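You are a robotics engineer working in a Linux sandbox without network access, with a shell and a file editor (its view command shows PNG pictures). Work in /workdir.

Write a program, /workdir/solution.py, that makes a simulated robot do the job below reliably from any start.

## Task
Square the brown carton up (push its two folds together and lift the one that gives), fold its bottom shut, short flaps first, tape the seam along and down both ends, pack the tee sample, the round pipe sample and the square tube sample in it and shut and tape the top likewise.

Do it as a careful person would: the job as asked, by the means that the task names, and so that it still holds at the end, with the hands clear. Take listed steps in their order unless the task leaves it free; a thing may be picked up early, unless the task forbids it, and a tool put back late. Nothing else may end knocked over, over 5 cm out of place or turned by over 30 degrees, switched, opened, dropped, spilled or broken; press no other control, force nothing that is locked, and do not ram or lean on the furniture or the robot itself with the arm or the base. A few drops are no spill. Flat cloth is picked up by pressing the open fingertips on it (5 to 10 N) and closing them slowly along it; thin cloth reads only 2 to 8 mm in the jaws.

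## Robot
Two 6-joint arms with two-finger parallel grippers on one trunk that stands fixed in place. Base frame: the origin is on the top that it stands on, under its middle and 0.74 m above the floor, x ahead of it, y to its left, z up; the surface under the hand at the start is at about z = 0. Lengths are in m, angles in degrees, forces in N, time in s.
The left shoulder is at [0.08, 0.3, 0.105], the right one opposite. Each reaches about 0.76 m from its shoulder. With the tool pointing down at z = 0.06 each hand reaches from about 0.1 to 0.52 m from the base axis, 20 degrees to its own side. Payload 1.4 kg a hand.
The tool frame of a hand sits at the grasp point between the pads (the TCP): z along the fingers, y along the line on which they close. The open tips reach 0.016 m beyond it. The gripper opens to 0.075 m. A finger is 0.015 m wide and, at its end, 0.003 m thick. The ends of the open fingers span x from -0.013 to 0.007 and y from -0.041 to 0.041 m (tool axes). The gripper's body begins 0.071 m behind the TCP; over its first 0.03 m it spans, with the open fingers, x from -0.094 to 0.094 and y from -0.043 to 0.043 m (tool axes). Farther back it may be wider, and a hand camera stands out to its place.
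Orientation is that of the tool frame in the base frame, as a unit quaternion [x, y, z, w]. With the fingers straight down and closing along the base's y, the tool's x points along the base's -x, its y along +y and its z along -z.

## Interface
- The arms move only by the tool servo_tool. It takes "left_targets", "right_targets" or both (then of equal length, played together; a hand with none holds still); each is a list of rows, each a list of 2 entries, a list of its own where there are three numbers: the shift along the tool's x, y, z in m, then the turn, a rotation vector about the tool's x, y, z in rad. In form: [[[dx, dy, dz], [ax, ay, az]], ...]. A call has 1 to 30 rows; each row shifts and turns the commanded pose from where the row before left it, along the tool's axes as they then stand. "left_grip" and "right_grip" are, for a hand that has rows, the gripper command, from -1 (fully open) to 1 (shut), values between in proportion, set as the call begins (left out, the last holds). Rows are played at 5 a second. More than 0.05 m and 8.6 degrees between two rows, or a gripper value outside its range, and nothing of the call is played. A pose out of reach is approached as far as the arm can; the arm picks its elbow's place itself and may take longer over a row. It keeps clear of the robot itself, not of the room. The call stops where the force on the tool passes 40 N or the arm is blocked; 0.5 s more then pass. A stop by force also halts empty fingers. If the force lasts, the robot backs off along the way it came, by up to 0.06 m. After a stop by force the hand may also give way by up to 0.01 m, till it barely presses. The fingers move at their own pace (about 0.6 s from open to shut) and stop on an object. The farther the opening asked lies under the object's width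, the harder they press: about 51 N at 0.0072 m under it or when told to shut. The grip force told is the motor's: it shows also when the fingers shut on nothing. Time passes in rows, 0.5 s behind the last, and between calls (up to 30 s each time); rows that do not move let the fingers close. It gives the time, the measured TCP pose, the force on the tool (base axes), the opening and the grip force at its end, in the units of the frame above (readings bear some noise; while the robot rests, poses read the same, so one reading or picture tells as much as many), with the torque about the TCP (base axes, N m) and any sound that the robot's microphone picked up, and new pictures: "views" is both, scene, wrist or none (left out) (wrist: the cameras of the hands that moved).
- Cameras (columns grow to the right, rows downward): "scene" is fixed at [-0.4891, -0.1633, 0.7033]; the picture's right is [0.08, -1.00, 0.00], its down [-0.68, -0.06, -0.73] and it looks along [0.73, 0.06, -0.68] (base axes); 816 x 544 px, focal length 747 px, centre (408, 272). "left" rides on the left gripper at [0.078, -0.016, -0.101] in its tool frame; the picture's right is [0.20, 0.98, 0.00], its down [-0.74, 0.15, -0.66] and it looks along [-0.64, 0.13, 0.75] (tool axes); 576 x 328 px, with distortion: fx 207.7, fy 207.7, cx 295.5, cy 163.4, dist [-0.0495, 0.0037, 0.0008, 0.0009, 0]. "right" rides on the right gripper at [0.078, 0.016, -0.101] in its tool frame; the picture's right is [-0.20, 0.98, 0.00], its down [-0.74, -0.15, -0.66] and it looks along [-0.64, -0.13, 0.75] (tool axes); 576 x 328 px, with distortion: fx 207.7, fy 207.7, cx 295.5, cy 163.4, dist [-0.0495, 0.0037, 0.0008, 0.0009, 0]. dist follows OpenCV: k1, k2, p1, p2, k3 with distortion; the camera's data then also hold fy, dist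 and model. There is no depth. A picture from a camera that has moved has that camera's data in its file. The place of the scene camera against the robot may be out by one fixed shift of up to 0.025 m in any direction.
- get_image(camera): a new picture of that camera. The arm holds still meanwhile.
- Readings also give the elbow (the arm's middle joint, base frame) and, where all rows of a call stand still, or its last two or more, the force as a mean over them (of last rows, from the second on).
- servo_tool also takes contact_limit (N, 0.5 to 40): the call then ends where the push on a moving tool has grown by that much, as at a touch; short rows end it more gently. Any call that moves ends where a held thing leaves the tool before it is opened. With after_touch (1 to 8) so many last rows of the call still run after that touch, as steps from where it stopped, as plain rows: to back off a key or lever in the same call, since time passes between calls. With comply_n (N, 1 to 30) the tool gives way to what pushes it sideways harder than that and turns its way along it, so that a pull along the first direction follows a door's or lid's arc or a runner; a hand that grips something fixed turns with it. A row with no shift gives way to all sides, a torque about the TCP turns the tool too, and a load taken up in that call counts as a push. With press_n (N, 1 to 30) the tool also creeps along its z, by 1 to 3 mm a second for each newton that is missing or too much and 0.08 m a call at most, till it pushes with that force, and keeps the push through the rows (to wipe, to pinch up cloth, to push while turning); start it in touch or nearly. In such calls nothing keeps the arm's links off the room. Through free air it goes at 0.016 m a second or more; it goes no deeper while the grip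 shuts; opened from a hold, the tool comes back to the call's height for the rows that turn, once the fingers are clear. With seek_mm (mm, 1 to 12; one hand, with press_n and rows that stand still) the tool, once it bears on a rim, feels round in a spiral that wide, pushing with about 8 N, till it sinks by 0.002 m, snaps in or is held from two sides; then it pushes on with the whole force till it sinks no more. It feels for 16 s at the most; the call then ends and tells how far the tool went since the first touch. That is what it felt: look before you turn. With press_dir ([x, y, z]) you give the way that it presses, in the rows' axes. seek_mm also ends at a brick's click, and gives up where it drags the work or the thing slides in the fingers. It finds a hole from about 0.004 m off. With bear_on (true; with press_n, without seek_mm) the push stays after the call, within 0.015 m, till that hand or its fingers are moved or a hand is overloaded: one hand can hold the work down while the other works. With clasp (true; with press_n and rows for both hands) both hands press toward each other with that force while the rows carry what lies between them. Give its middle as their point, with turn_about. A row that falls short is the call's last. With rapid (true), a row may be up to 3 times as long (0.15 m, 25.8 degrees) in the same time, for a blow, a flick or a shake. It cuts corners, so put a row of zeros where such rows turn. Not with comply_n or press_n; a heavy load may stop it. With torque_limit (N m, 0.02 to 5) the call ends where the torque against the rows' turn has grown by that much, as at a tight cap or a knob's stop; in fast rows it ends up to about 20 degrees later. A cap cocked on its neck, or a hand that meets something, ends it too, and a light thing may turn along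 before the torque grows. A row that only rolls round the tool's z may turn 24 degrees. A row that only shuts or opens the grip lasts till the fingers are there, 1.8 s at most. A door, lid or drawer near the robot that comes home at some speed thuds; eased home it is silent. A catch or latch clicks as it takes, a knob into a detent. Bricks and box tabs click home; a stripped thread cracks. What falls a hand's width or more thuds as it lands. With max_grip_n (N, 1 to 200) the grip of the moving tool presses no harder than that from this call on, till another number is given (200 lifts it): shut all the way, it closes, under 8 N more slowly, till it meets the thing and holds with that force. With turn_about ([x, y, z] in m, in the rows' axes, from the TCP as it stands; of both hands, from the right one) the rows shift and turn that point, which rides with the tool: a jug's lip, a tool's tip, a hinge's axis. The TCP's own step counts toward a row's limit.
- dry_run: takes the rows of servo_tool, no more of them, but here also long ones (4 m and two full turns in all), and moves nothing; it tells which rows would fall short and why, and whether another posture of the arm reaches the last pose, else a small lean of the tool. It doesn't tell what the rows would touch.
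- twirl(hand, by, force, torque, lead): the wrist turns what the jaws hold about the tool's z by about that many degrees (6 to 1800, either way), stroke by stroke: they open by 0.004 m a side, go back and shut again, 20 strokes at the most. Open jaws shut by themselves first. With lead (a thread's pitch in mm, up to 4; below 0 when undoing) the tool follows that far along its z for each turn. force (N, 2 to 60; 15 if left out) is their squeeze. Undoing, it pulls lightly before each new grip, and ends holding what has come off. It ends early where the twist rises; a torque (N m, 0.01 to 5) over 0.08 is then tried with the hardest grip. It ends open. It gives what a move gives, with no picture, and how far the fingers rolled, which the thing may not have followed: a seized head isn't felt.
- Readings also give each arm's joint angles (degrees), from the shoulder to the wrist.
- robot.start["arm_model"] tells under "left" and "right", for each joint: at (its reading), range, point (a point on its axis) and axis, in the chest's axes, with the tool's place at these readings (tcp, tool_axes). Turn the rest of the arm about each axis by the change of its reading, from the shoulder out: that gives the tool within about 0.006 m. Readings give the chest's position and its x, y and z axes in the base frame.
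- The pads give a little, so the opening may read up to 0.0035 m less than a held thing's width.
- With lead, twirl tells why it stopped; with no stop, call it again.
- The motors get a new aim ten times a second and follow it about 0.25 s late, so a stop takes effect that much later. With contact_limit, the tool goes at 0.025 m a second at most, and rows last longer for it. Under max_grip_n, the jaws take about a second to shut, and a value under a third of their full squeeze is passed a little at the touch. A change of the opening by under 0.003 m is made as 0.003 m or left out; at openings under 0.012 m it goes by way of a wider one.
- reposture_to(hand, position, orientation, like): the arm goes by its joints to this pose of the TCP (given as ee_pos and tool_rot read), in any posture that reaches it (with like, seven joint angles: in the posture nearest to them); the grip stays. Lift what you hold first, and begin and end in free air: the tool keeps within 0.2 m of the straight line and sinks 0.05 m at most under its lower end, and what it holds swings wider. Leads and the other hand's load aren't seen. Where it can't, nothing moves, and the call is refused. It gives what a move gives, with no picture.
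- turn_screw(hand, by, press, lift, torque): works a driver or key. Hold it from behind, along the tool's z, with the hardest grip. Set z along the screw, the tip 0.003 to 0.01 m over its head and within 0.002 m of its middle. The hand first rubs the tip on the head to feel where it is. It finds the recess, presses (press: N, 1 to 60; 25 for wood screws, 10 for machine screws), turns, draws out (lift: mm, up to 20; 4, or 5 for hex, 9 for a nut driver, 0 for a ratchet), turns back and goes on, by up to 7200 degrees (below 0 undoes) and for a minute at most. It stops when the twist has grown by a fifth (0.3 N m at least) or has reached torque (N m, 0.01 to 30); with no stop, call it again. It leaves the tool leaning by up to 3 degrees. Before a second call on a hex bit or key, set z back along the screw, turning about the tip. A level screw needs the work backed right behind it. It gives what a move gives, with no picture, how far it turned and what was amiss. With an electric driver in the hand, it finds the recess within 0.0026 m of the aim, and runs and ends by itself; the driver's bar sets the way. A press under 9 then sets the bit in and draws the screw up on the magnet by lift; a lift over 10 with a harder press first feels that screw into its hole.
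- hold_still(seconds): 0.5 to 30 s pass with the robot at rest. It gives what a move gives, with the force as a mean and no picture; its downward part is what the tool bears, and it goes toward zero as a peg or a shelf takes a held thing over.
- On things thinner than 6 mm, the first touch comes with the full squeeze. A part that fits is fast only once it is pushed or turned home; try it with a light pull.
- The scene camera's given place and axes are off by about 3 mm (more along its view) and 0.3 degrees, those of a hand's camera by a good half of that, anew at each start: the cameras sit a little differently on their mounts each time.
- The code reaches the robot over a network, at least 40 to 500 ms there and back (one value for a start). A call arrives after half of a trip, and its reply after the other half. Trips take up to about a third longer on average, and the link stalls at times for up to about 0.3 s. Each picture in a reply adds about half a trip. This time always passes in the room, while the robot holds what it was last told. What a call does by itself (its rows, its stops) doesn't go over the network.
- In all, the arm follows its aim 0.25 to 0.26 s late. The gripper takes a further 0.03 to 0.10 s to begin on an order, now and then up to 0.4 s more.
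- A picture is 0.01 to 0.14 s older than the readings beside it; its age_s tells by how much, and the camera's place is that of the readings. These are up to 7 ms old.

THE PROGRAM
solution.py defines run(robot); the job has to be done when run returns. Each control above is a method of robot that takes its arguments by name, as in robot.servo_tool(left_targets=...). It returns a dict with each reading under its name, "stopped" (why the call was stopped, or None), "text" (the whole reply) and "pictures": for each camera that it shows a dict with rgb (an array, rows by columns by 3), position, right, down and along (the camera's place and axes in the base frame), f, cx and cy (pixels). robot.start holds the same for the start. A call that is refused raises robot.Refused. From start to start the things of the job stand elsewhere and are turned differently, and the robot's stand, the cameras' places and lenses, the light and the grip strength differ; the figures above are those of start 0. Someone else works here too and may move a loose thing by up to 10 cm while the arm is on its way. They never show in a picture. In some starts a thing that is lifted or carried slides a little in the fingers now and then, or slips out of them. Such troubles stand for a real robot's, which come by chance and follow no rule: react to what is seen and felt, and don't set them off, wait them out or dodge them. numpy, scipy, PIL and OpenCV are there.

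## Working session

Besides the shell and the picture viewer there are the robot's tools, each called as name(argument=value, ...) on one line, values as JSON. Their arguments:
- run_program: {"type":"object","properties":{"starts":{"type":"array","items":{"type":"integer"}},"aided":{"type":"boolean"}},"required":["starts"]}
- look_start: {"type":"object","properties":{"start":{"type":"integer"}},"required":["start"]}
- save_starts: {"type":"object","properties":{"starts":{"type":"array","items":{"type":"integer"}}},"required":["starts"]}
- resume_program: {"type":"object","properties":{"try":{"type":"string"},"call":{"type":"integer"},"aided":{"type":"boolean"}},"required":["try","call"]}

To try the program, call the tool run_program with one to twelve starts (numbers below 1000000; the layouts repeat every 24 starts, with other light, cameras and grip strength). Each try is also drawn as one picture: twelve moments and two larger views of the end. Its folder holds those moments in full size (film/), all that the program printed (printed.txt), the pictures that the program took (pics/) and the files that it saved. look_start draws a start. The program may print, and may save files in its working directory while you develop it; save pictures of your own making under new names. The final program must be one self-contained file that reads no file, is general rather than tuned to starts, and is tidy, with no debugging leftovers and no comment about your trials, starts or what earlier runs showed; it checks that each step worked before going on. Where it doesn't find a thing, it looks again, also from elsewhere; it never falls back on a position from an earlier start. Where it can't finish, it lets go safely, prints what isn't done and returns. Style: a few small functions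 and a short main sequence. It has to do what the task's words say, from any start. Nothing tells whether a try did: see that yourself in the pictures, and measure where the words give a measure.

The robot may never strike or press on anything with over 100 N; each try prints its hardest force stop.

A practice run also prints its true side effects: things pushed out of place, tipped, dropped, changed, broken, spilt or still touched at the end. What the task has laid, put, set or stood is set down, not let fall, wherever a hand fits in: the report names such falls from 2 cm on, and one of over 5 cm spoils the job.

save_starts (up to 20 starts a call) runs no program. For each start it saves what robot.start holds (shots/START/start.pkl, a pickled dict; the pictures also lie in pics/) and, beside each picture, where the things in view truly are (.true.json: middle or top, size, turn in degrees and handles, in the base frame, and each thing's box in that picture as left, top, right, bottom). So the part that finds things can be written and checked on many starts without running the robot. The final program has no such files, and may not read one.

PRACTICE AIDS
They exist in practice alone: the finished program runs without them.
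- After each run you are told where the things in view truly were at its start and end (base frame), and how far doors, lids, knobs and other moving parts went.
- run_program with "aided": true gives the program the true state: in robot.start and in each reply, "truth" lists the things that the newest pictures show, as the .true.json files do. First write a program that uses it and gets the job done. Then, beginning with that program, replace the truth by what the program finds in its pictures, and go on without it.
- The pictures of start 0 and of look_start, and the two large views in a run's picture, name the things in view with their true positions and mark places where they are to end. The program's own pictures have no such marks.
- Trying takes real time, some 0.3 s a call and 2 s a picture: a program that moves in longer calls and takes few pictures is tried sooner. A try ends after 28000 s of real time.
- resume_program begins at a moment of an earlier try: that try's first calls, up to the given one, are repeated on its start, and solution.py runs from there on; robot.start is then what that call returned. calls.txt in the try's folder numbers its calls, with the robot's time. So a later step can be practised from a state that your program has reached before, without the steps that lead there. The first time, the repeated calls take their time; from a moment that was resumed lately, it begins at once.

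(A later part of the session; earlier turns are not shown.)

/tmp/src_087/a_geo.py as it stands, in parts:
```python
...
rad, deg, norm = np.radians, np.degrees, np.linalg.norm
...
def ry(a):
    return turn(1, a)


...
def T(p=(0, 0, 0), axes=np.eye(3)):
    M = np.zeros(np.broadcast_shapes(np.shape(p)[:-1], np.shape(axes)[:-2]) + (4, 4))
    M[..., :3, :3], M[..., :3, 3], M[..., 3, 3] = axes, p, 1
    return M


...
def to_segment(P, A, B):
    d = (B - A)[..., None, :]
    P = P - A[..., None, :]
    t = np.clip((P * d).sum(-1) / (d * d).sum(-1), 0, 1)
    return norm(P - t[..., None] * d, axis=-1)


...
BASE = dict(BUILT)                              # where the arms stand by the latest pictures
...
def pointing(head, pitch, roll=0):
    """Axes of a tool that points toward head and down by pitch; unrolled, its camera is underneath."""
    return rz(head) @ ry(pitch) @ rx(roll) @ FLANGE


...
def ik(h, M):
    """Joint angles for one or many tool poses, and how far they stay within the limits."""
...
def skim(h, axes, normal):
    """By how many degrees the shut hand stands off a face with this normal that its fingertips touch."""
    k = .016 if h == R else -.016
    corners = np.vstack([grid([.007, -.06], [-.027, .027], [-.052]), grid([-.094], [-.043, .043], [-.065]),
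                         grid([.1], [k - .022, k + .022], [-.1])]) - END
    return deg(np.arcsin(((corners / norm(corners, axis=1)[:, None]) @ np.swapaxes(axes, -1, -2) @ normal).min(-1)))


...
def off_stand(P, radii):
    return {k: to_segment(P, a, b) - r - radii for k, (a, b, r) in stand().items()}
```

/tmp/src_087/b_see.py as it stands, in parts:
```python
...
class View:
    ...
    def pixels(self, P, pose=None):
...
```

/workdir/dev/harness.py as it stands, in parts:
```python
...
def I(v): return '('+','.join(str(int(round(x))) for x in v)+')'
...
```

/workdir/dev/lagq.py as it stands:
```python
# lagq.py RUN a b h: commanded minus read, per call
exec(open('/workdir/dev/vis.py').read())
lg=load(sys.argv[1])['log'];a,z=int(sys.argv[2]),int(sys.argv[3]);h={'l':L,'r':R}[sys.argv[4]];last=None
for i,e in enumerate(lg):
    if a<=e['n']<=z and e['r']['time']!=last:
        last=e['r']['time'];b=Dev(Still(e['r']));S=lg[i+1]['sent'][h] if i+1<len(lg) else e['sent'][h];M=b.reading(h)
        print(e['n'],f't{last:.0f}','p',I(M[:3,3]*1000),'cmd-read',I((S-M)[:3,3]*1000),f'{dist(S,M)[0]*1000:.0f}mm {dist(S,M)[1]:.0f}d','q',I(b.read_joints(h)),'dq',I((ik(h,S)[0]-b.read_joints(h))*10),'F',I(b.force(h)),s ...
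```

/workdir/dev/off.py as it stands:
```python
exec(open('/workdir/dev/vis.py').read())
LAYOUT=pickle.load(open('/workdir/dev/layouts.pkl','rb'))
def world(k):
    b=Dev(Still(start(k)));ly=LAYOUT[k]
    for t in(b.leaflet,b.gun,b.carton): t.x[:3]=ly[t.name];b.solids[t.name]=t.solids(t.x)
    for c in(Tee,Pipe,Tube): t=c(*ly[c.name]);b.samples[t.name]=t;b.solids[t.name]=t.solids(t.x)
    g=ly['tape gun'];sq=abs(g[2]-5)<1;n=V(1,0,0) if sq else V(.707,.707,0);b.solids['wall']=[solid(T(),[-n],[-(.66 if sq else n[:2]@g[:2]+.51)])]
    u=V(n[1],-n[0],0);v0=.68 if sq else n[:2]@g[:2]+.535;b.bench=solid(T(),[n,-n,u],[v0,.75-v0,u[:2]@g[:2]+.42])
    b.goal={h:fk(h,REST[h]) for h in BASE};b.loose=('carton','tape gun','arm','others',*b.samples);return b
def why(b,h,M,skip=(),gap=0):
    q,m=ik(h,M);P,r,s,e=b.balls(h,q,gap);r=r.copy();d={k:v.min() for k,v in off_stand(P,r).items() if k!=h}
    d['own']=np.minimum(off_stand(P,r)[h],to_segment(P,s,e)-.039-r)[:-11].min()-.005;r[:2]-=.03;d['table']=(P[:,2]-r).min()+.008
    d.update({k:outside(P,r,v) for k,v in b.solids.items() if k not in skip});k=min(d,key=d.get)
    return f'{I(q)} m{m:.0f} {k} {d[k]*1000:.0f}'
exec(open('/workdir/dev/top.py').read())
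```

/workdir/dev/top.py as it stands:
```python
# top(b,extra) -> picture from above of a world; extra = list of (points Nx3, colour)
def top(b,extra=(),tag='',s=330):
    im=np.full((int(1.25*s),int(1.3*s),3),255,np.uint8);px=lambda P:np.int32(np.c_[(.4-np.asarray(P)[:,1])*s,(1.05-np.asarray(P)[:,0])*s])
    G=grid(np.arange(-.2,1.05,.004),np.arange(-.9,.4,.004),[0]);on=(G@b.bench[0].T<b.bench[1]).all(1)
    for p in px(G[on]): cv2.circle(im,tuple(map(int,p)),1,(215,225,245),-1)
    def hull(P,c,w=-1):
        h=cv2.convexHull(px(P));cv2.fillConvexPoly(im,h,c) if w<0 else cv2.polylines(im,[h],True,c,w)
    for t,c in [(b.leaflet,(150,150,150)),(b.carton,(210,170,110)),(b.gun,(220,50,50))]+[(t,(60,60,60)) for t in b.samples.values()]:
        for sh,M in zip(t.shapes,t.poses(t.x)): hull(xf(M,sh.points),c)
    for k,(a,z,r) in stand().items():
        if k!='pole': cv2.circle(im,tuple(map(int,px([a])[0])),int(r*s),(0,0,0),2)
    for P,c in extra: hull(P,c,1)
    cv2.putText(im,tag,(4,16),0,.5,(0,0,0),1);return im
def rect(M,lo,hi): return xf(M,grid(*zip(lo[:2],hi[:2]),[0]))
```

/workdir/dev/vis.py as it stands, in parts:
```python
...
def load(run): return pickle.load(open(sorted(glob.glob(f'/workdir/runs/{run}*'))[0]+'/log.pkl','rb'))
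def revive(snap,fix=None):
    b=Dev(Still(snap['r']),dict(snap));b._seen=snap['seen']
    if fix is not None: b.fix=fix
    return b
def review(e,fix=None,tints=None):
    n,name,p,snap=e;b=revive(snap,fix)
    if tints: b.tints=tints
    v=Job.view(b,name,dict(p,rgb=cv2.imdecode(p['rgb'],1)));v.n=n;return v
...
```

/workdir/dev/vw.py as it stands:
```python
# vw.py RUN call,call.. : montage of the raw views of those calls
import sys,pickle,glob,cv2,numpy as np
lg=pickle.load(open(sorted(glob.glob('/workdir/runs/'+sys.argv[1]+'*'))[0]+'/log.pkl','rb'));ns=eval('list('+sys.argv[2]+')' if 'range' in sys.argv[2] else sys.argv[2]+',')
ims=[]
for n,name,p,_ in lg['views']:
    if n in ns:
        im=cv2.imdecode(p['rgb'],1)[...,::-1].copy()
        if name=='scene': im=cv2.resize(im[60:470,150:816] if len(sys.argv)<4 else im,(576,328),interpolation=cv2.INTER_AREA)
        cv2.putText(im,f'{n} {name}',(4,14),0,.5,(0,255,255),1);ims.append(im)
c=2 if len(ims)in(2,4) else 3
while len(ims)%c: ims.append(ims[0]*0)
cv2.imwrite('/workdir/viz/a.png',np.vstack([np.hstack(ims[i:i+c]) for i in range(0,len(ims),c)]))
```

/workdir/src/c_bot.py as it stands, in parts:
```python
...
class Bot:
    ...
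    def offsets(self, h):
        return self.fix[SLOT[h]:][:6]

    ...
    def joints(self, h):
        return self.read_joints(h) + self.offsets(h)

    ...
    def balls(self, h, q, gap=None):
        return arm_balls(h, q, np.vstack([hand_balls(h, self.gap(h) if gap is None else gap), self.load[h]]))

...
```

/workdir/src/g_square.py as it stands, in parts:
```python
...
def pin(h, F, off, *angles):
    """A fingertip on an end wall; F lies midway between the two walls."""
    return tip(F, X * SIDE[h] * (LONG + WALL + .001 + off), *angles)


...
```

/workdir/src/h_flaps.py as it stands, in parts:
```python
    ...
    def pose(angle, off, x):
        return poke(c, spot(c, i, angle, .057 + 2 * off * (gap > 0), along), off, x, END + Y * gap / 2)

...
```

```bash
cd /workdir && python3 dev/lagq.py 088_start12 30 330 l | awk '{k=$4" "$6; if(k!=l) print; l=k}' | cut -c1-140 | head -50; grep -n ">>#" runs/088_start12/printed.txt | cut -c1-200 | head -30
```

```text
30 t64 p (161,-140,160) cmd-read (0,2,3) 3mm 1d q (-91,18,88,47,-25,78) dq (-2,-5,3,2,-6,8) F (0,-4,1) 
37 t86 p (161,-140,160) cmd-read (0,1,3) 3mm 1d q (-91,18,88,47,-25,78) dq (-1,-4,2,2,-6,7) F (-1,-3,1) 
39 t91 p (161,-139,160) cmd-read (0,1,3) 3mm 1d q (-91,18,88,47,-25,78) dq (-1,-4,1,2,-5,7) F (0,-3,0) 
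43 t102 p (161,-139,159) cmd-read (0,1,3) 4mm 1d q (-91,18,88,47,-25,78) dq (-1,-4,1,2,-5,6) F (0,-2,2) 
45 t111 p (202,-102,183) cmd-read (-2,1,1) 2mm 3d q (-83,7,95,43,-17,68) dq (4,-13,13,-13,16,-14) F (0,-6,4) 
46 t118 p (250,170,230) cmd-read (6,4,-2) 7mm 2d q (0,-70,157,2,52,1) dq (5,3,8,-16,-8,7) F (-1,-3,3) 
47 t121 p (272,163,155) cmd-read (0,0,6) 6mm 1d q (-4,-54,158,5,44,-10) dq (-2,1,-12,9,-4,-12) F (-2,3,-6) 
51 t122 p (275,160,156) cmd-read (5,0,8) 9mm 1d q (-5,-53,158,3,43,-11) dq (0,7,-8,-15,-3,-4) F (-2,3,-2) 
52 t123 p (295,133,144) cmd-read (2,-1,0) 2mm 1d q (-14,-43,159,-9,35,-15) dq (-3,3,6,-18,-9,-10) F (1,3,2) 
53 t124 p (298,133,148) cmd-read (5,-2,13) 14mm 2d q (-14,-43,159,-11,35,-15) dq (-3,2,-16,-8,-5,-5) F (-4,3,-3) 
54 t125 p (298,133,149) cmd-read (-2,-3,5) 6mm 2d q (-14,-43,159,-10,35,-15) dq (-4,1,-14,17,8,9) F (-3,1,-6) 
55 t126 p (297,133,148) cmd-read (-2,-3,7) 8mm 2d q (-14,-43,159,-9,35,-15) dq (-3,-2,-12,10,10,5) F (0,0,-6) 
56 t127 p (295,132,149) cmd-read (0,-1,6) 6mm 2d q (-14,-43,158,-9,35,-15) dq (-3,-3,-9,5,4,15) F (0,0,-1) 
57 t130 p (314,250,140) cmd-read (5,4,8) 10mm 3d q (24,-27,145,20,69,20) dq (6,9,-21,14,12,37) F (-1,-7,0) 
58 t131 p (315,252,141) cmd-read (7,5,8) 12mm 5d q (25,-26,144,22,70,23) dq (5,4,-16,-3,10,34) F (-2,-7,0) 
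59 t133 p (316,252,141) cmd-read (3,2,5) 6mm 2d q (25,-27,144,22,70,23) dq (4,2,-7,-4,8,6) F (-1,-3,-2) 
60 t134 p (295,287,145) cmd-read (0,0,8) 8mm 2d q (36,-19,134,56,73,58) dq (5,6,-15,34,15,31) F (-1,-6,-3) 
64 t140 p (291,285,146) cmd-read (3,2,7) 8mm 1d q (36,-19,134,58,74,60) dq (4,6,-13,11,13,10) F (-1,-6,-3) 
65 t146 p (292,285,146) cmd-read (3,1,6) 7mm 1d q (36,-19,134,59,74,60) dq (4,3,-10,7,12,6) F (0,-6,-1) 
70 t150 p (292,286,147) cmd-read (2,1,6) 7mm 1d q (36,-19,134,58,74,60) dq (3,5,-10,10,12,9) F (-1,-6,-2) 
77 t157 p (293,286,147) cmd-read (2,0,6) 6mm 1d q (36,-19,134,58,74,60) dq (3,4,-9,9,12,7) F (-1,-5,-2) 
82 t169 p (293,286,148) cmd-read (2,0,5) 5mm 1d q (36,-19,133,59,74,60) dq (3,3,-6,6,12,6) F (0,-5,-1) 
83 t174 p (293,286,148) cmd-read (1,0,4) 5mm 1d q (36,-19,133,58,74,60) dq (3,5,-7,11,11,10) F (0,0,0) stopped in row 21 (right hand)
86 t177 p (293,287,148) cmd-read (1,0,4) 5mm 1d q (36,-19,133,58,74,60) dq (2,5,-7,10,11,9) F (0,-2,0) 
88 t180 p (294,287,148) cmd-read (1,0,4) 5mm 1d q (36,-19,133,58,74,60) dq (3,5,-7,11,11,9) F (-1,-1,0) 
90 t183 p (294,286,148) cmd-read (1,0,4) 4mm 1d q (36,-19,133,58,74,60) dq (3,5,-7,11,11,10) F (1,-1,1) 
93 t187 p (278,304,175) cmd-read (-1,4,4) 6mm 1d q (43,-18,125,80,72,82) dq (11,17,-19,43,-1,50) F (-1,-7,-4) 
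94 t188 p (276,303,176) cmd-read (1,6,4) 7mm 1d q (43,-18,125,81,72,83) dq (12,17,-18,33,0,38) F (0,-6,-3) 
95 t198 p (126,63,342) cmd-read (1,3,17) 18mm 4d q (-75,-34,95,58,-1,1) dq (-4,-13,-12,-12,-13,-2) F (2,0,-4) 
96 t207 p (126,63,344) cmd-read (1,3,15) 16mm 3d q (-75,-34,95,58,-1,1) dq (-3,-12,-11,-10,-10,0) F (3,1,-4) 
99 t213 p (126,63,345) cmd-read (1,3,15) 15mm 3d q (-75,-34,95,58,-1,1) dq (-4,-13,-8,-12,-11,-1) F (3,1,-4) 
100 t214 p (126,63,345) cmd-read (1,3,14) 15mm 3d q (-75,-34,95,58,-1,1) dq (-4,-12,-9,-10,-11,-1) F (2,-1,-4) 
101 t215 p (126,63,345) cmd-read (0,3,14) 15mm 3d q (-75,-34,95,58,-1,1) dq (-5,-12,-9,-10,-12,-1) F (2,0,-4) 
105 t219 p (126,62,345) cmd-read (1,4,14) 14mm 3d q (-75,-34,95,58,-1,1) dq (-2,-13,-8,-10,-9,1) F (2,1,-3) 
107 t224 p (126,63,346) cmd-read (1,3,13) 13mm 3d q (-75,-34,95,58,-1,1) dq (-3,-12,-8,-10,-10,0) F (3,0,-3) 
114 t235 p (126,63,347) cmd-read (1,3,12) 13mm 3d q (-75,-34,94,58,-1,1) dq (-3,-12,-6,-10,-10,0) F (1,0,-3) 
122 t241 p (126,63,348) cmd-read (1,3,12) 12mm 3d q (-75,-34,94,57,-1,1) dq (-2,-11,-6,-9,-9,0) F (2,0,-2) 
124 t242 p (126,63,348) cmd-read (1,3,11) 12mm 3d q (-75,-34,94,57,-1,1) dq (-3,-11,-6,-9,-9,0) F (2,0,-1) 
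131 t256 p (126,63,349) cmd-read (1,3,10) 11mm 3d q (-75,-34,94,57,-1,1) dq (-2,-12,-4,-9,-9,0) F (1,0,-1) 
132 t261 p (125,63,349) cmd-read (1,3,10) 11mm 3d q (-76,-34,94,57,-1,1) dq (0,-11,-4,-9,-7,2) F (0,0,0) stopped in row 19 (right hand)
140 t285 p (125,62,349) cmd-read (1,4,10) 11mm 3d q (-75,-34,94,57,-1,1) dq (-2,-11,-4,-9,-11,1) F (2,0,0) 
150 t298 p (125,62,349) cmd-read (2,4,10) 11mm 3d q (-75,-34,94,57,-1,1) dq (-1,-12,-4,-9,-10,1) F (1,0,0) 
190 t378 p (124,62,349) cmd-read (2,4,10) 11mm 3d q (-76,-34,94,57,-1,1) dq (0,-12,-4,-9,-9,1) F (0,0,1) 
234 t444 p (119,79,375) cmd-read (0,8,11) 13mm 2d q (-76,-30,82,68,-1,1) dq (1,-10,-16,5,-5,-4) F (0,1,-7) 
235 t446 p (119,80,374) cmd-read (0,7,11) 13mm 3d q (-76,-30,81,69,0,1) dq (-4,-11,-13,1,-12,-7) F (0,1,-6) 
236 t447 p (125,64,335) cmd-read (6,2,11) 13mm 4d q (-75,-34,96,59,-1,2) dq (6,-15,2,-21,-9,9) F (-2,-2,5) 
237 t456 p (126,64,335) cmd-read (5,2,11) 13mm 3d q (-75,-34,96,58,-1,2) dq (4,-13,-1,-17,-11,7) F (-2,-2,5) 
238 t461 p (126,64,334) cmd-read (5,2,12) 13mm 4d q (-75,-34,96,58,-1,2) dq (3,-13,-2,-18,-12,7) F (-1,-1,4) 
246 t469 p (126,64,334) cmd-read (5,2,13) 14mm 3d q (-75,-34,96,58,-1,2) dq (3,-12,-3,-17,-10,7) F (-1,-1,4) 
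248 t474 p (126,64,333) cmd-read (5,2,13) 14mm 3d q (-75,-34,96,58,-1,2) dq (4,-12,-4,-16,-10,7) F (-1,-1,4) 
30:   >>#83 ['stopped in row 21 (right hand): the arm was blocked; the commanded pose is now the measured one']
31:   >>#85 ['stopped in row 4 (right hand): the arm was blocked; the commanded pose is now the measured one']
32:   >>#87 ['stopped in row 5 (right hand): the arm was blocked; the commanded pose is now the measured one']
33:   >>#89 ['stopped in row 4 (right hand): the arm was blocked; the commanded pose is now the measured one']
34:   >>#91 ['stopped in row 5 (right hand): the arm was blocked; the commanded pose is now the measured one']
45:   >>#132 ['stopped in row 19 (right hand): the arm was blocked; the commanded pose is now the measured one']
46:   >>#134 ['stopped in row 4 (right hand): the arm was blocked; the commanded pose is now the measured one']
58:   >>#175 ['stopped in row 14 (right hand): the arm was blocked; the commanded pose is now the measured one']
59:   >>#177 ['stopped in row 5 (right hand): the arm was blocked; the commanded pose is now the measured one']
63:   >>#182 ['stopped in row 5 (right hand): the arm was blocked; the commanded pose is now the measured one']
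65:   >>#184 ['stopped in row 4 (right hand): the arm was blocked; the commanded pose is now the measured one']
66:   >>#186 ['stopped in row 4 (right hand): the arm was blocked; the commanded pose is now the measured one']
74:   >>#225 ['stopped in row 27 (right hand): the arm was blocked; the commanded pose is now the measured one']
75:   >>#227 ['stopped in row 4 (right hand): the arm was blocked; the commanded pose is now the measured one']
76:   >>#229 ['stopped in row 5 (right hand): the arm was blocked; the commanded pose is now the measured one']
77:   >>#232 ['stopped in row 6 (right hand): the arm was blocked; the commanded pose is now the measured one']
88:   >>#273 ['stopped in row 22 (right hand): the arm was blocked; the commanded pose is now the measured one']
92:   >>#279 ['stopped in row 5 (right hand): the arm was blocked; the commanded pose is now the measured one']
94:   >>#281 ['stopped in row 4 (right hand): the arm was blocked; the commanded pose is now the measured one']
95:   >>#283 ['stopped in row 4 (right hand): the arm was blocked; the commanded pose is now the measured one']
```

```bash
cd /workdir && python3 dev/lagq.py 088_start12 246 346 l | awk '{k=$4" "$6; if(k!=l) print; l=k}' | cut -c1-140 | head -50;  python3 dev/lagq.py 088_start12 76 95 r | cut -c1-150; grep -n "reposture\|servo" runs/088_start12/calls.txt | sed -n 50,60p | cut -c1-200
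```

```text
246 t469 p (126,64,334) cmd-read (5,2,13) 14mm 3d q (-75,-34,96,58,-1,2) dq (3,-12,-3,-17,-10,7) F (-1,-1,4) 
248 t474 p (126,64,333) cmd-read (5,2,13) 14mm 3d q (-75,-34,96,58,-1,2) dq (4,-12,-4,-16,-10,7) F (-1,-1,4) 
255 t484 p (126,64,333) cmd-read (4,2,13) 14mm 3d q (-75,-34,96,58,-1,2) dq (4,-12,-4,-16,-8,8) F (-2,-2,2) 
272 t505 p (127,64,333) cmd-read (4,2,13) 14mm 4d q (-75,-34,96,58,-1,2) dq (3,-12,-5,-16,-10,6) F (-1,-1,2) 
273 t511 p (126,64,333) cmd-read (4,2,13) 14mm 4d q (-75,-34,96,58,-1,2) dq (3,-13,-4,-17,-10,7) F (0,0,0) stopped in row 22 (right hand)
279 t526 p (126,64,333) cmd-read (5,2,13) 14mm 4d q (-75,-34,96,58,-1,2) dq (3,-12,-5,-16,-11,7) F (1,1,0) stopped in row 5 (right hand):
303 t572 p (125,20,286) cmd-read (9,-4,13) 16mm 4d q (-74,-24,98,56,0,-15) dq (13,-6,-6,-22,-4,-5) F (-2,-1,3) 
304 t575 p (162,-73,46) cmd-read (18,-11,15) 26mm 4d q (-67,16,106,44,2,-83) dq (18,2,-32,3,-1,-6) F (0,-2,3) 
305 t578 p (163,-73,46) cmd-read (18,-11,15) 26mm 3d q (-67,16,106,44,2,-83) dq (17,2,-34,5,-1,-1) F (0,-1,2) 
309 t581 p (161,-70,29) cmd-read (19,-11,2) 22mm 3d q (-67,17,109,40,2,-83) dq (16,11,-15,-24,-6,11) F (3,-1,10) 
310 t582 p (160,-70,28) cmd-read (19,-10,-2) 22mm 3d q (-67,17,110,40,3,-83) dq (15,14,-11,-29,-11,9) F (2,-1,13) 
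311 t583 p (160,-70,28) cmd-read (19,-10,-5) 22mm 3d q (-67,16,110,39,3,-83) dq (14,20,-12,-30,-13,9) F (1,1,16) 
312 t584 p (158,-70,28) cmd-read (1,14,-21) 26mm 5d q (-67,15,112,37,3,-83) dq (5,31,-1,22,-9,6) F (4,0,18) 
313 t585 p (157,-70,28) cmd-read (1,14,-21) 26mm 5d q (-67,15,112,37,3,-83) dq (5,31,-1,22,-9,6) F (4,1,17) 
320 t594 p (186,-118,29) cmd-read (33,4,-14) 36mm 7d q (-66,24,100,40,3,-97) dq (21,35,-32,15,-54,-9) F (-6,8,11) 
321 t595 p (189,-118,28) cmd-read (44,7,-14) 47mm 9d q (-66,25,98,42,2,-97) dq (29,36,-37,15,-71,-5) F (-7,7,11) 
322 t596 p (190,-118,28) cmd-read (55,9,-13) 57mm 10d q (-66,26,97,43,2,-97) dq (36,33,-34,7,-88,-2) F (-10,7,10) 
323 t597 p (172,-105,41) cmd-read (14,-17,40) 46mm 5d q (-67,24,96,50,3,-98) dq (9,-18,-57,25,1,-1) F (1,0,-4) 
327 t600 p (193,-115,43) cmd-read (21,-20,44) 53mm 7d q (-68,24,95,47,-3,-101) dq (9,-22,-50,1,-15,-1) F (1,1,-4) 
328 t601 p (194,-116,43) cmd-read (20,-20,44) 52mm 7d q (-68,24,95,47,-4,-101) dq (10,-22,-50,2,-13,-1) F (0,0,-5) 
332 t603 p (191,-112,30) cmd-read (18,-13,-1) 22mm 3d q (-68,24,99,43,-4,-101) dq (10,20,-22,-20,-15,-5) F (2,-1,14) 
333 t604 p (191,-112,29) cmd-read (18,-12,-5) 23mm 3d q (-68,24,100,43,-4,-101) dq (10,24,-19,-25,-15,-5) F (1,0,14) 
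334 t605 p (191,-112,29) cmd-read (18,-12,-9) 24mm 3d q (-68,23,100,42,-4,-101) dq (10,29,-18,-27,-15,-5) F (2,1,17) 
335 t606 p (188,-112,29) cmd-read (-1,15,-26) 30mm 6d q (-68,22,102,40,-4,-102) dq (1,34,-2,26,-13,0) F (4,1,18) 
341 t614 p (188,-112,29) cmd-read (-1,16,-26) 31mm 6d q (-69,22,102,40,-4,-102) dq (2,34,-3,27,-12,5) F (4,2,18) 
342 t615 p (188,-112,29) cmd-read (0,16,-26) 31mm 6d q (-69,22,102,40,-4,-102) dq (3,34,-3,27,-12,5) F (4,1,18) 
343 t616 p (194,-110,28) cmd-read (26,14,-17) 34mm 6d q (-66,23,101,41,-1,-97) dq (25,35,-27,30,-36,24) F (-6,5,11) 
344 t616 p (198,-110,28) cmd-read (33,16,-16) 40mm 7d q (-66,25,99,42,0,-95) dq (27,33,-28,30,-55,15) F (-7,6,11) 
345 t617 p (199,-110,28) cmd-read (41,18,-15) 47mm 9d q (-66,25,99,42,0,-95) dq (31,32,-30,30,-71,10) F (-8,6,11) 
346 t618 p (182,-101,39) cmd-read (13,-12,42) 45mm 5d q (-67,24,97,49,0,-95) dq (11,-23,-53,31,4,9) F (2,0,-4) 
76 t155 p (445,-551,29) cmd-read (0,-6,20) 21mm 3d q (-36,41,70,68,6,101) dq (-3,-21,-10,9,8,8) F (0,1,-4) 
77 t157 p (444,-551,30) cmd-read (1,-6,19) 20mm 3d q (-36,41,70,68,7,101) dq (-4,-20,-8,6,4,7) F (4,-1,-1) 
78 t159 p (449,-550,89) cmd-read (10,6,37) 39mm 5d q (-36,35,66,72,6,102) dq (6,-32,-22,9,-20,7) F (1,-1,-9) 
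82 t169 p (648,-517,256) cmd-read (-2,9,67) 68mm 10d q (-24,29,73,1,-3,40) dq (6,-37,-7,-53,-1,8) F (13,-7,-1) 
83 t174 p (673,-458,297) cmd-read (0,0,0) 0mm 0d q (-15,34,93,-64,-5,-8) dq (0,0,0,0,0,0) F (0,-1,0) stopped in row 21 (right hand)
84 t175 p (677,-460,276) cmd-read (-5,2,22) 22mm 5d q (-15,34,93,-59,-5,-7) dq (1,-2,-2,-43,0,-3) F (1,-1,0) 
85 t176 p (679,-458,306) cmd-read (0,0,0) 0mm 0d q (-15,32,89,-55,-5,-8) dq (0,0,0,0,0,0) F (0,1,-1) stopped in row 4 (right hand):
86 t177 p (682,-460,284) cmd-read (-3,2,22) 23mm 5d q (-15,32,90,-51,-5,-8) dq (1,-3,-4,-38,-1,-2) F (1,0,-1) 
87 t179 p (672,-457,302) cmd-read (0,0,0) 0mm 0d q (-15,33,93,-64,-5,-8) dq (0,0,0,0,0,0) F (0,0,-1) stopped in row 5 (right hand):
88 t180 p (677,-459,278) cmd-read (-6,2,24) 25mm 5d q (-15,34,93,-60,-5,-8) dq (1,-4,-3,-44,0,-5) F (1,1,0) 
89 t182 p (677,-458,312) cmd-read (0,0,0) 0mm 0d q (-15,32,89,-56,-5,-8) dq (0,0,0,0,0,0) F (-1,0,-1) stopped in row 4 (right hand):
90 t183 p (681,-460,291) cmd-read (-3,2,21) 21mm 4d q (-15,32,90,-52,-5,-8) dq (1,-2,-4,-36,1,-3) F (0,0,-1) 
91 t185 p (672,-458,300) cmd-read (0,0,0) 0mm 0d q (-15,33,93,-64,-4,-8) dq (0,0,0,0,0,0) F (2,-1,0) stopped in row 5 (right hand):
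92 t186 p (676,-460,278) cmd-read (-5,2,22) 22mm 5d q (-15,34,93,-59,-4,-8) dq (0,-1,-3,-44,-1,-2) F (1,0,0) 
93 t187 p (676,-460,276) cmd-read (-5,2,24) 25mm 5d q (-15,34,93,-59,-4,-7) dq (0,-2,-4,-46,-1,-4) F (0,0,-1) 
94 t188 p (657,-454,287) cmd-read (-20,5,62) 65mm 9d q (-15,28,99,-59,-4,-7) dq (1,-41,-2,-44,0,-9) F (11,-4,-5) 
95 t198 p (656,-453,287) cmd-read (-19,5,62) 65mm 9d q (-15,28,99,-59,-4,-7) dq (0,-38,-4,-47,0,-9) F (10,-3,-6) 
84:84 174.7 s reposture_to
85:85 176.5 s servo_tool
86:86 177.3 s reposture_to
87:87 179.4 s servo_tool
88:88 180.2 s reposture_to
89:89 182.1 s servo_tool
90:90 182.8 s reposture_to
91:91 184.9 s servo_tool
92:92 185.7 s reposture_to
93:93 187.1 s servo_tool
94:94 188.4 s servo_tool
```

```bash
cd /workdir && for d in runs/088_*; do echo "$d: $(grep -o '>>#[0-9]* \[.\{0,40\}' $d/printed.txt | grep -v heard | sed 's/>>//; s/\[.stopped in row [0-9]* (\(.\).*/\1/' | tr '\n' ' ' | cut -c1-250)"; done; sed -n '/== s2/,$p' runs/088_start14/printed.txt | cut -c1-250 | head -24;  python3 dev/lagq.py 088_start14 400 421 l | cut -c1-150
```

```text
runs/088_start0: 
runs/088_start11: 
runs/088_start12: #83 r #85 r #87 r #89 r #91 r #132 r #134 r #175 r #177 r #182 r #184 r #186 r #225 r #227 r #229 r #232 r #273 r #279 r #281 r #283 r 
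runs/088_start14: 
runs/088_start15: 
runs/088_start17: #132 ["right hand out of reach, approached as  #1667 l #1704 r 
runs/088_start18: #56 r #58 r #60 r #62 r 
runs/088_start20: #144 r #147 r #149 r #222 l 
runs/088_start4: 
runs/088_start5: #1314 l #1318 ['left hand out of reach, approached as f #1320 ['left hand out of reach, approached as f #1322 ['left hand out of reach, approached as f #1325 ['left hand out of reach, approached as f 
runs/088_start7: #119 r #121 r #123 r #1062 r #1087 r #1112 r 
runs/088_start8: 
== s2 @409 t724 W92.7 B0/-0/1/0 T6/0/?/-1 C(236,-174,79)(-59,0,0)
#pins {'left': ('(-5,28,-14)', 0.012), 'right': ('(141,33,43)', 0.016)}
   dry left hand would fall short: row 16 (row 16: the arm would meet the robot's body; short by 0.012 m and 5.0 degrees; no clear posture reaches the last pose from here; it does with the tool turned by [-6
   dry left hand would fall short: row 16 (row 16: the arm would meet the robot's body; short by 0.012 m and 5.0 degrees; no clear posture reaches the last pose from here; it does with the tool turned by [-6
   dry left hand would fall short: row 16 (row 16: the arm would meet the robot's body; short by 0.012 m and 5.0 degrees; no clear posture reaches the last pose from here; it does with the tool turned by [-6
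   dry left hand would fall short: row 16 (row 16: the arm would meet the robot's body; short by 0.012 m and 5.0 degrees; no clear posture reaches the last pose from here; it does with the tool turned by [-6
   dry left hand would fall short: row 16 (row 16: the arm would meet the robot's body; short by 0.012 m and 5.0 degrees; no clear posture reaches the last pose from here; it does with the tool turned by [-6
   dry left hand would fall short: row 16 (row 16: the arm would meet the robot's body; short by 0.012 m and 5.0 degrees; no clear posture reaches the last pose from here; it does with the tool turned by [-6
   dry left hand would fall short: row 16 (row 16: the arm would meet the robot's body; short by 0.012 m and 5.0 degrees; no clear posture reaches the last pose from here; it does with the tool turned by [-6
   dry left hand would fall short: row 16 (row 16: the arm would meet the robot's body; short by 0.012 m and 5.0 degrees; no clear posture reaches the last pose from here; it does with the tool turned by [-6
   dry left hand would fall short: row 16 (row 16: the arm would meet the robot's body; short by 0.012 m and 5.0 degrees; no clear posture reaches the last pose from here; it does with the tool turned by [-6
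   dry left hand would fall short: row 16 (row 16: the arm would meet the robot's body; short by 0.012 m and 5.0 degrees; no clear posture reaches the last pose from here; it does with the tool turned by [-6
TROUBLE #420 the arms would meet the robot ['turn_bottom_up:1631', 'slide:1571', 'clasp:1545', 'approach:1238', 'bring:1206', 'travel:784', 'set_out:802', 'play:2421', 'play:619']
#427 find carton 3v 0.81 (241,-181,-58,90,1,1,2,-1) g4 err (3,-4)(1,-3)
#pins {'left': ('(-5,27,-16)', 0.014), 'right': ('(135,26,32)', 0.016)}
   dry left hand would fall short: row 14 (row 14: the arm would meet the robot's body; short by 0.017 m and 4.0 degrees; no clear posture reaches the last pose from here; it does with the tool turned by [-6
   dry left hand would fall short: row 14 (row 14: the arm would meet the robot's body; short by 0.017 m and 4.0 degrees; no clear posture reaches the last pose from here; it does with the tool turned by [-6
   dry left hand would fall short: row 14 (row 14: the arm would meet the robot's body; short by 0.018 m and 4.0 degrees; no clear posture reaches the last pose from here; it does with the tool turned by [-6
   dry left hand would fall short: row 14 (row 14: the arm would meet the robot's body; short by 0.017 m and 4.0 degrees; no clear posture reaches the last pose from here; it does with the tool turned by [-6
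   dry left hand would fall short: row 14 (row 14: the arm would meet the robot's body; short by 0.016 m and 3.0 degrees; no clear posture reaches the last pose from here; it does with the tool turned by [-6
   dry left hand would fall short: row 14 (row 14: the arm would meet the robot's body; short by 0.017 m and 4.0 degrees; no clear posture reaches the last pose from here; it does with the tool turned by [-6
   dry left hand would fall short: row 14 (row 14: the arm would meet the robot's body; short by 0.017 m and 4.0 degrees; no clear posture reaches the last pose from here; it does with the tool turned by [-6
   dry left hand would fall short: row 14 (row 14: the arm would meet the robot's body; short by 0.018 m and 4.0 degrees; no clear posture reaches the last pose from here; it does with the tool turned by [-6
   dry left hand would fall short: row 14 (row 14: the arm would meet the robot's body; short by 0.017 m and 4.0 degrees; no clear posture reaches the last pose from here; it does with the tool turned by [-6
400 t704 p (124,70,363) cmd-read (-1,5,1) 5mm 1d q (-74,-35,92,58,1,1) dq (-13,-6,-2,8,-18,3) F (1,0,-4) 
401 t706 p (124,70,363) cmd-read (-1,5,1) 5mm 1d q (-74,-35,92,58,1,1) dq (-13,-7,-2,7,-18,3) F (1,0,-4) 
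402 t712 p (124,70,363) cmd-read (-2,5,1) 5mm 1d q (-74,-35,92,58,1,1) dq (-14,-6,-2,8,-18,2) F (0,0,-3) 
403 t718 p (124,70,364) cmd-read (-2,4,0) 5mm 1d q (-74,-35,92,58,1,1) dq (-14,-6,0,7,-18,2) F (0,0,-3) 
404 t722 p (124,70,364) cmd-read (-1,4,0) 5mm 1d q (-74,-35,92,58,1,1) dq (-11,-5,-2,9,-15,3) F (0,-1,-2) 
405 t723 p (124,70,364) cmd-read (-1,4,0) 5mm 1d q (-74,-35,92,58,1,1) dq (-14,-5,-2,9,-18,1) F (0,0,-2) 
406 t724 p (124,70,364) cmd-read (-1,4,0) 5mm 1d q (-74,-35,92,58,1,1) dq (-14,-5,-2,9,-19,1) F (0,0,-3) 
415 t736 p (124,71,364) cmd-read (-2,4,0) 4mm 1d q (-74,-35,92,58,1,1) dq (-14,-6,0,7,-18,1) F (0,0,-2) 
421 t741 p (117,90,402) cmd-read (-2,5,-2) 6mm 1d q (-73,-31,78,68,2,1) dq (0,-2,-4,15,3,3) F (-5,-1,-7) 
```

```bash
cd /workdir && cat > dev/q3.py <<'E'
exec(open('/workdir/dev/off.py').read())
m=load('088_start14')['marks']['s2'];b=revive(m)
print(b.carton.x,BASE,I(b.offsets(L)*10))
c=b.carton;F=c.pose@T(ry(-c.x[3])[:, 0] * .05, ry(-3))
for a in((-5,28,-14),(0,20,0),(10,35,0),(-20,35,0),(0,45,0)):
  for off in (.025,0):
    M=pin(L,F,off,*a);q=ik(L,M)[0];P,r,s,e=b.balls(L,q,0);d=off_stand(P,r)
    print(a,off,I(M[:3,3]*1000),I(q),{k:(round(v.min(),3),int(v.argmin())) for k,v in d.items()},'own',(to_segment(P,s,e)-.039-r)[:-11].min().round(3),'skim',skim(L,pointing(*a),-X).round(), 'z',(P[:,2]-r).min().round(3))
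E
python3 dev/q3.py; grep -m1 -A3 "would fall" runs/088_start14/*.txt | cut -c1-400 | head; ls runs/088_start14
```

```text
[  0.2402  -0.182  -57.843   92.7162   1.2384   1.3545   1.1315   0.1397] {'left': array([0.0779, 0.2986, 0.1116]), 'right': array([ 0.0449, -0.2978,  0.0961])} (-2,5,20,25,-2,-3)
(-5, 28, -14) 0.025 (159,-49,51) (-83,-8,157,-33,-18,-22) {'foot': (np.float64(0.013), 6), 'pole': (np.float64(0.051), 6), 'left': (np.float64(-0.031), 17), 'right': (np.float64(0.195), 0)} own 0.154 skim 11.0 z 0.007
(-5, 28, -14) 0 (172,-70,52) (-80,-3,152,-34,-16,-21) {'foot': (np.float64(0.015), 6), 'pole': (np.float64(0.051), 6), 'left': (np.float64(-0.03), 17), 'right': (np.float64(0.183), 0)} own 0.175 skim 11.0 z 0.008
(0, 20, 0) 0.025 (157,-49,49) (-90,-1,161,-51,-30,-10) {'foot': (np.float64(0.019), 6), 'pole': (np.float64(0.036), 8), 'left': (np.float64(-0.03), 17), 'right': (np.float64(0.191), 5)} own 0.147 skim 19.0 z -0.019
(0, 20, 0) 0 (170,-70,51) (-87,3,157,-51,-27,-9) {'foot': (np.float64(0.021), 6), 'pole': (np.float64(0.037), 9), 'left': (np.float64(-0.028), 17), 'right': (np.float64(0.174), 5)} own 0.167 skim 19.0 z -0.018
(10, 35, 0) 0.025 (156,-52,53) (-90,-4,144,-10,-34,-26) {'foot': (np.float64(-0.007), 6), 'pole': (np.float64(0.027), 6), 'left': (np.float64(-0.03), 17), 'right': (np.float64(0.17), 5)} own 0.184 skim 2.0 z 0.02
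(10, 35, 0) 0 (169,-73,54) (-87,1,139,-11,-32,-24) {'foot': (np.float64(-0.004), 6), 'pole': (np.float64(0.029), 6), 'left': (np.float64(-0.029), 17), 'right': (np.float64(0.155), 5)} own 0.202 skim 2.0 z 0.021
(-20, 35, 0) 0.025 (162,-49,53) (-76,-9,151,-19,1,2) {'foot': (np.float64(0.07), 6), 'pole': (np.float64(0.068), 5), 'left': (np.float64(-0.032), 17), 'right': (np.float64(0.192), 5)} own 0.151 skim -2.0 z 0.019
(-20, 35, 0) 0 (175,-71,54) (-75,-4,145,-20,2,3) {'foot': (np.float64(0.071), 6), 'pole': (np.float64(0.086), 5), 'left': (np.float64(-0.03), 17), 'right': (np.float64(0.177), 5)} own 0.172 skim -2.0 z 0.021
(0, 45, 0) 0.025 (159,-53,55) (-84,-4,137,2,-19,-18) {'foot': (np.float64(0.02), 6), 'pole': (np.float64(0.037), 6), 'left': (np.float64(-0.03), 17), 'right': (np.float64(0.167), 5)} own 0.167 skim -5.0 z 0.041
(0, 45, 0) 0 (172,-74,56) (-81,1,132,1,-17,-16) {'foot': (np.float64(0.022), 6), 'pole': (np.float64(0.038), 6), 'left': (np.float64(-0.029), 17), 'right': (np.float64(0.153), 5)} own 0.187 skim -5.0 z 0.042
runs/088_start14/printed.txt:   dry left hand would fall short: row 16 (row 16: the arm would meet the robot's body; short by 0.012 m and 5.0 degrees; no clear posture reaches the last pose from here; it does with the tool turned by [-6
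runs/088_start14/printed.txt-   dry left hand would fall short: row 16 (row 16: the arm would meet the robot's body; short by 0.012 m and 5.0 degrees; no clear posture reaches the last pose from here; it does with the tool turned by [-6
runs/088_start14/printed.txt-   dry left hand would fall short: row 16 (row 16: the arm would meet the robot's body; short by 0.012 m and 5.0 degrees; no clear posture reaches the last pose from here; it does with the tool turned by [-6
runs/088_start14/printed.txt-   dry left hand would fall short: row 16 (row 16: the arm would meet the robot's body; short by 0.012 m and 5.0 degrees; no clear posture reaches the last pose from here; it does with the tool turned by [-6
calls.txt
film
film.png
log.pkl
pics
printed.txt
solution.py
```

```bash
cd /workdir && sed -n '/== s7/,$p' runs/088_start7/printed.txt | cut -c1-200 | head -30;  python3 dev/lagq.py 088_start7 1045 1066 r | cut -c1-150; python3 dev/vw.py 088_start7 "range(1052,1061)" full
```

```text
== s7 @1045 t1438 W87.5 B90/90/90/90 T5/-0/0/1 C(324,-208,53)(-54,0,90)
#1049 find round pipe sample 3v 0.76 (704,-379,6)  err (0,1)(47)
#1054 find round pipe sample 3v 0.81 (707,-383,5)  err (3,-3)(46)
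#grasp round pipe sample (0,-6,46,-3) 0.011
   >>#1062 ['stopped in row 1 (right hand): the force on the tool passed its limit at 40 N (the readings are from after the stop); the commanded pose is now the measured one']
TROUBLE #1063 stopped in row 1 (right hand): the force on the tool passed its limit at 40 N (the readings are from after the stop); the commanded pose is now the measured one ['<lambda>:2299', 'pack:2
#1070 find carton 3v 0.83 (326,-208,-54,88,-2,0,0,2)  err (2,0)(0,0)
#1073 find carton 3v 0.84 (326,-208,-54,88,-2,0,0,3) g0 err (2,0)(0,0)
#1073 find carton 3v 0.84 (326,-208,-54,88,-2,0,0,3) g0 err (2,-1)(0,0)
#1073 find carton 3v 0.84 (326,-208,-54,88,-2,0,0,3) g0 err (2,-1)(0,0)
#1073 find carton 3v 0.84 (326,-208,-54,88,-2,0,0,3) g0 err (2,-1)(0,0)
#1077 find round pipe sample 3v 0.69 (705,-383,6)  err (1,-3)(47)
#1081 find round pipe sample 3v 0.74 (707,-381,5)  err (3,-1)(46)
#grasp round pipe sample (0,-7,47,-2) 0.011
   >>#1087 ['stopped in row 1 (right hand): the force on the tool passed its limit at 40 N (the readings are from after the stop); the commanded pose is now the measured one']
TROUBLE #1088 stopped in row 1 (right hand): the force on the tool passed its limit at 40 N (the readings are from after the stop); the commanded pose is now the measured one ['<lambda>:2299', 'pack:2
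#1095 find carton 3v 0.83 (328,-208,-53,88,-2,0,0,3)  err (2,-1)(0,0)
#1098 find carton 3v 0.83 (328,-208,-53,88,-2,0,0,3) g0 err (2,-1)(0,0)
#1098 find carton 3v 0.83 (328,-208,-53,88,-2,0,0,3) g0 err (2,-1)(0,0)
#1098 find carton 3v 0.83 (328,-208,-53,88,-2,0,0,3) g0 err (2,-1)(0,0)
#1098 find carton 3v 0.83 (328,-208,-53,88,-2,0,0,3) g0 err (2,-1)(0,0)
#1102 find round pipe sample 3v 0.76 (707,-380,6)  err (3,0)(47)
#1106 find round pipe sample 3v 0.80 (707,-380,2)  err (3,0)(43)
#grasp round pipe sample (0,-3,47,-2) 0.011
   >>#1112 ['stopped in row 1 (right hand): the force on the tool passed its limit at 40 N (the readings are from after the stop); the commanded pose is now the measured one']
TROUBLE #1113 stopped in row 1 (right hand): the force on the tool passed its limit at 40 N (the readings are from after the stop); the commanded pose is now the measured one ['<lambda>:2299', 'pack:2
ENOUGH
== end @1113 t1520 W87.4 B?/?/90/? T5/-0/0/3 C(326,-207,53)(-53,0,90)

                                                                                                                                                                                                        
1045 t1438 p (329,-200,254) cmd-read (-5,-1,8) 10mm 1d q (7,-8,85,81,-9,65) dq (-8,-8,-9,11,-13,-12) F (-1,2,-4) 
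1046 t1440 p (327,-200,255) cmd-read (-3,-2,8) 9mm 1d q (7,-8,85,81,-9,65) dq (-7,-8,-9,7,-8,-10) F (-1,2,-5) 
1050 t1445 p (422,-228,260) cmd-read (9,-6,1) 10mm 3d q (3,5,73,72,-7,50) dq (-7,3,-1,-20,2,-22) F (-6,0,-6) 
1051 t1449 p (680,-382,81) cmd-read (6,-7,1) 9mm 2d q (-8,55,42,38,-2,-2) dq (-4,5,-2,-17,5,-7) F (-10,2,-2) 
1055 t1451 p (686,-383,56) cmd-read (5,-1,-11) 12mm 2d q (-8,56,46,32,-1,-2) dq (1,12,6,-23,9,14) F (-1,0,2) 
1056 t1452 p (697,-386,73) cmd-read (6,0,26) 27mm 3d q (-8,56,45,30,0,-1) dq (1,-18,-6,-9,4,12) F (-4,0,-4) 
1057 t1453 p (692,-384,66) cmd-read (-5,5,13) 15mm 1d q (-8,56,46,31,-1,-1) dq (1,-21,9,12,-6,11) F (17,-2,0) 
1058 t1453 p (689,-384,62) cmd-read (-3,-1,20) 20mm 1d q (-8,56,46,32,-1,-1) dq (1,-25,8,6,5,-8) F (13,-2,-2) 
1059 t1455 p (704,-386,66) cmd-read (4,0,-36) 36mm 2d q (-8,58,43,29,0,-2) dq (1,42,-9,-16,3,-4) F (-31,4,0) 
1060 t1456 p (707,-385,64) cmd-read (0,4,-57) 57mm 4d q (-8,59,43,28,-1,-1) dq (1,59,-7,-13,-7,12) F (-31,3,2) 
1061 t1456 p (703,-384,48) cmd-read (-16,6,-79) 80mm 8d q (-8,59,44,29,-1,-1) dq (1,69,1,11,-5,11) F (-24,2,6) 
1062 t1458 p (704,-388,60) cmd-read (0,0,0) 0mm 0d q (-8,58,44,29,-1,-1) dq (0,0,0,0,0,0) F (1,-1,3) stopped in row 1 (right hand):
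1063 t1458 p (704,-389,63) cmd-read (0,1,-3) 3mm 0d q (-8,58,43,29,-1,-1) dq (1,2,3,-3,0,0) F (2,0,2) 
1064 t1460 p (704,-389,64) cmd-read (0,1,-3) 4mm 0d q (-8,58,43,29,-1,-1) dq (1,1,4,-4,0,0) F (2,0,1) 
1065 t1462 p (684,-387,98) cmd-read (-6,1,15) 16mm 1d q (-8,52,46,34,0,-1) dq (1,-20,5,13,5,6) F (12,-2,0) 
1066 t1463 p (682,-387,96) cmd-read (-3,1,16) 17mm 1d q (-8,52,46,34,-1,-1) dq (1,-21,6,5,5,6) F (6,-1,-2) 
```

View /workdir/viz/a.png

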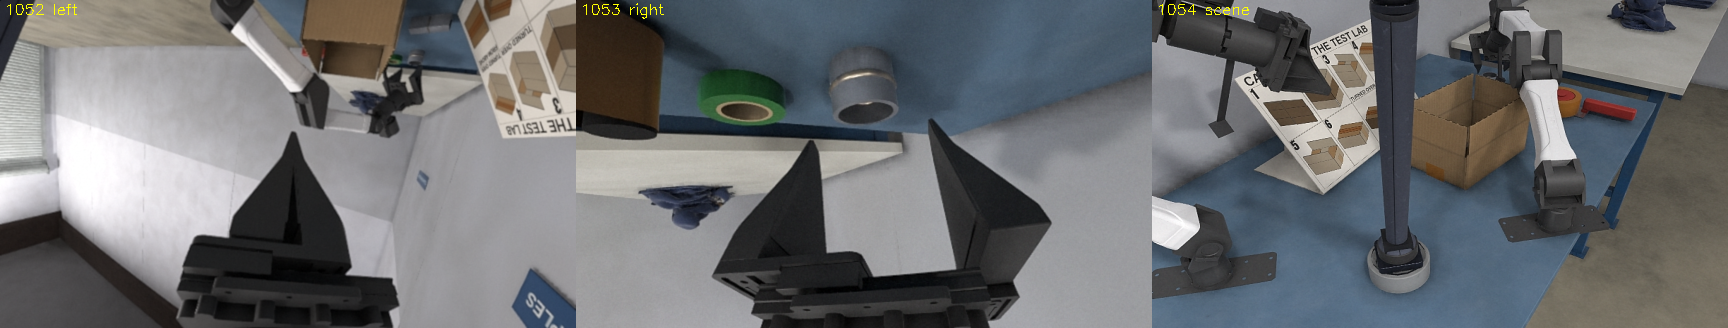

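```bash
cd /workdir && cat > dev/q4.py <<'E'
exec(open('/workdir/dev/vis.py').read())
lg=load('088_start7');ims=[]
for e in lg['views']:
    if e[0] in(1052,1054):
        b=revive(e[3]);v=review(e);z=4 if e[1]=='left' else 2.5
        im=cv2.resize(np.uint8(255*(v.rgb[:,:,::-1]/255)**.7),None,fx=z,fy=z,interpolation=cv2.INTER_CUBIC)
        P,r,s,el=b.balls(R,b.joints(R));print(I(b.joints(R)),I(el*1000),BASE,b.carton.x)
        for p,rr in list(zip(P,r))[9:]:
            u=v.pixels(p);d=norm(v.pixels(p+v.pose[:3,0]*rr)-u)
            cv2.circle(im,tuple(np.int32(u*z)),int(d*z),(0,255,0),1)
        c=np.int32(v.pixels(el)*z);x0=max(0,c[0]-380);y0=max(0,c[1]-330);ims.append(im[y0:y0+600,x0:x0+760])
cv2.imwrite('/workdir/viz/a.png',np.hstack(ims))
E
python3 dev/q4.py
```

```text
(-8,55,43,40,-3,-5) (309,-333,254) {'left': array([0.0666, 0.2966, 0.1015]), 'right': array([ 0.0745, -0.302 ,  0.1028])} [  0.3235  -0.2082 -53.7436  85.7486  -2.2218  -0.011    0.36     1.6324]
(-8,55,43,40,-3,-5) (309,-333,254) {'left': array([0.0666, 0.2966, 0.1015]), 'right': array([ 0.0745, -0.302 ,  0.1028])} [  0.3235  -0.2082 -53.7436  85.7486  -2.2218  -0.011    0.36     1.6324]
```

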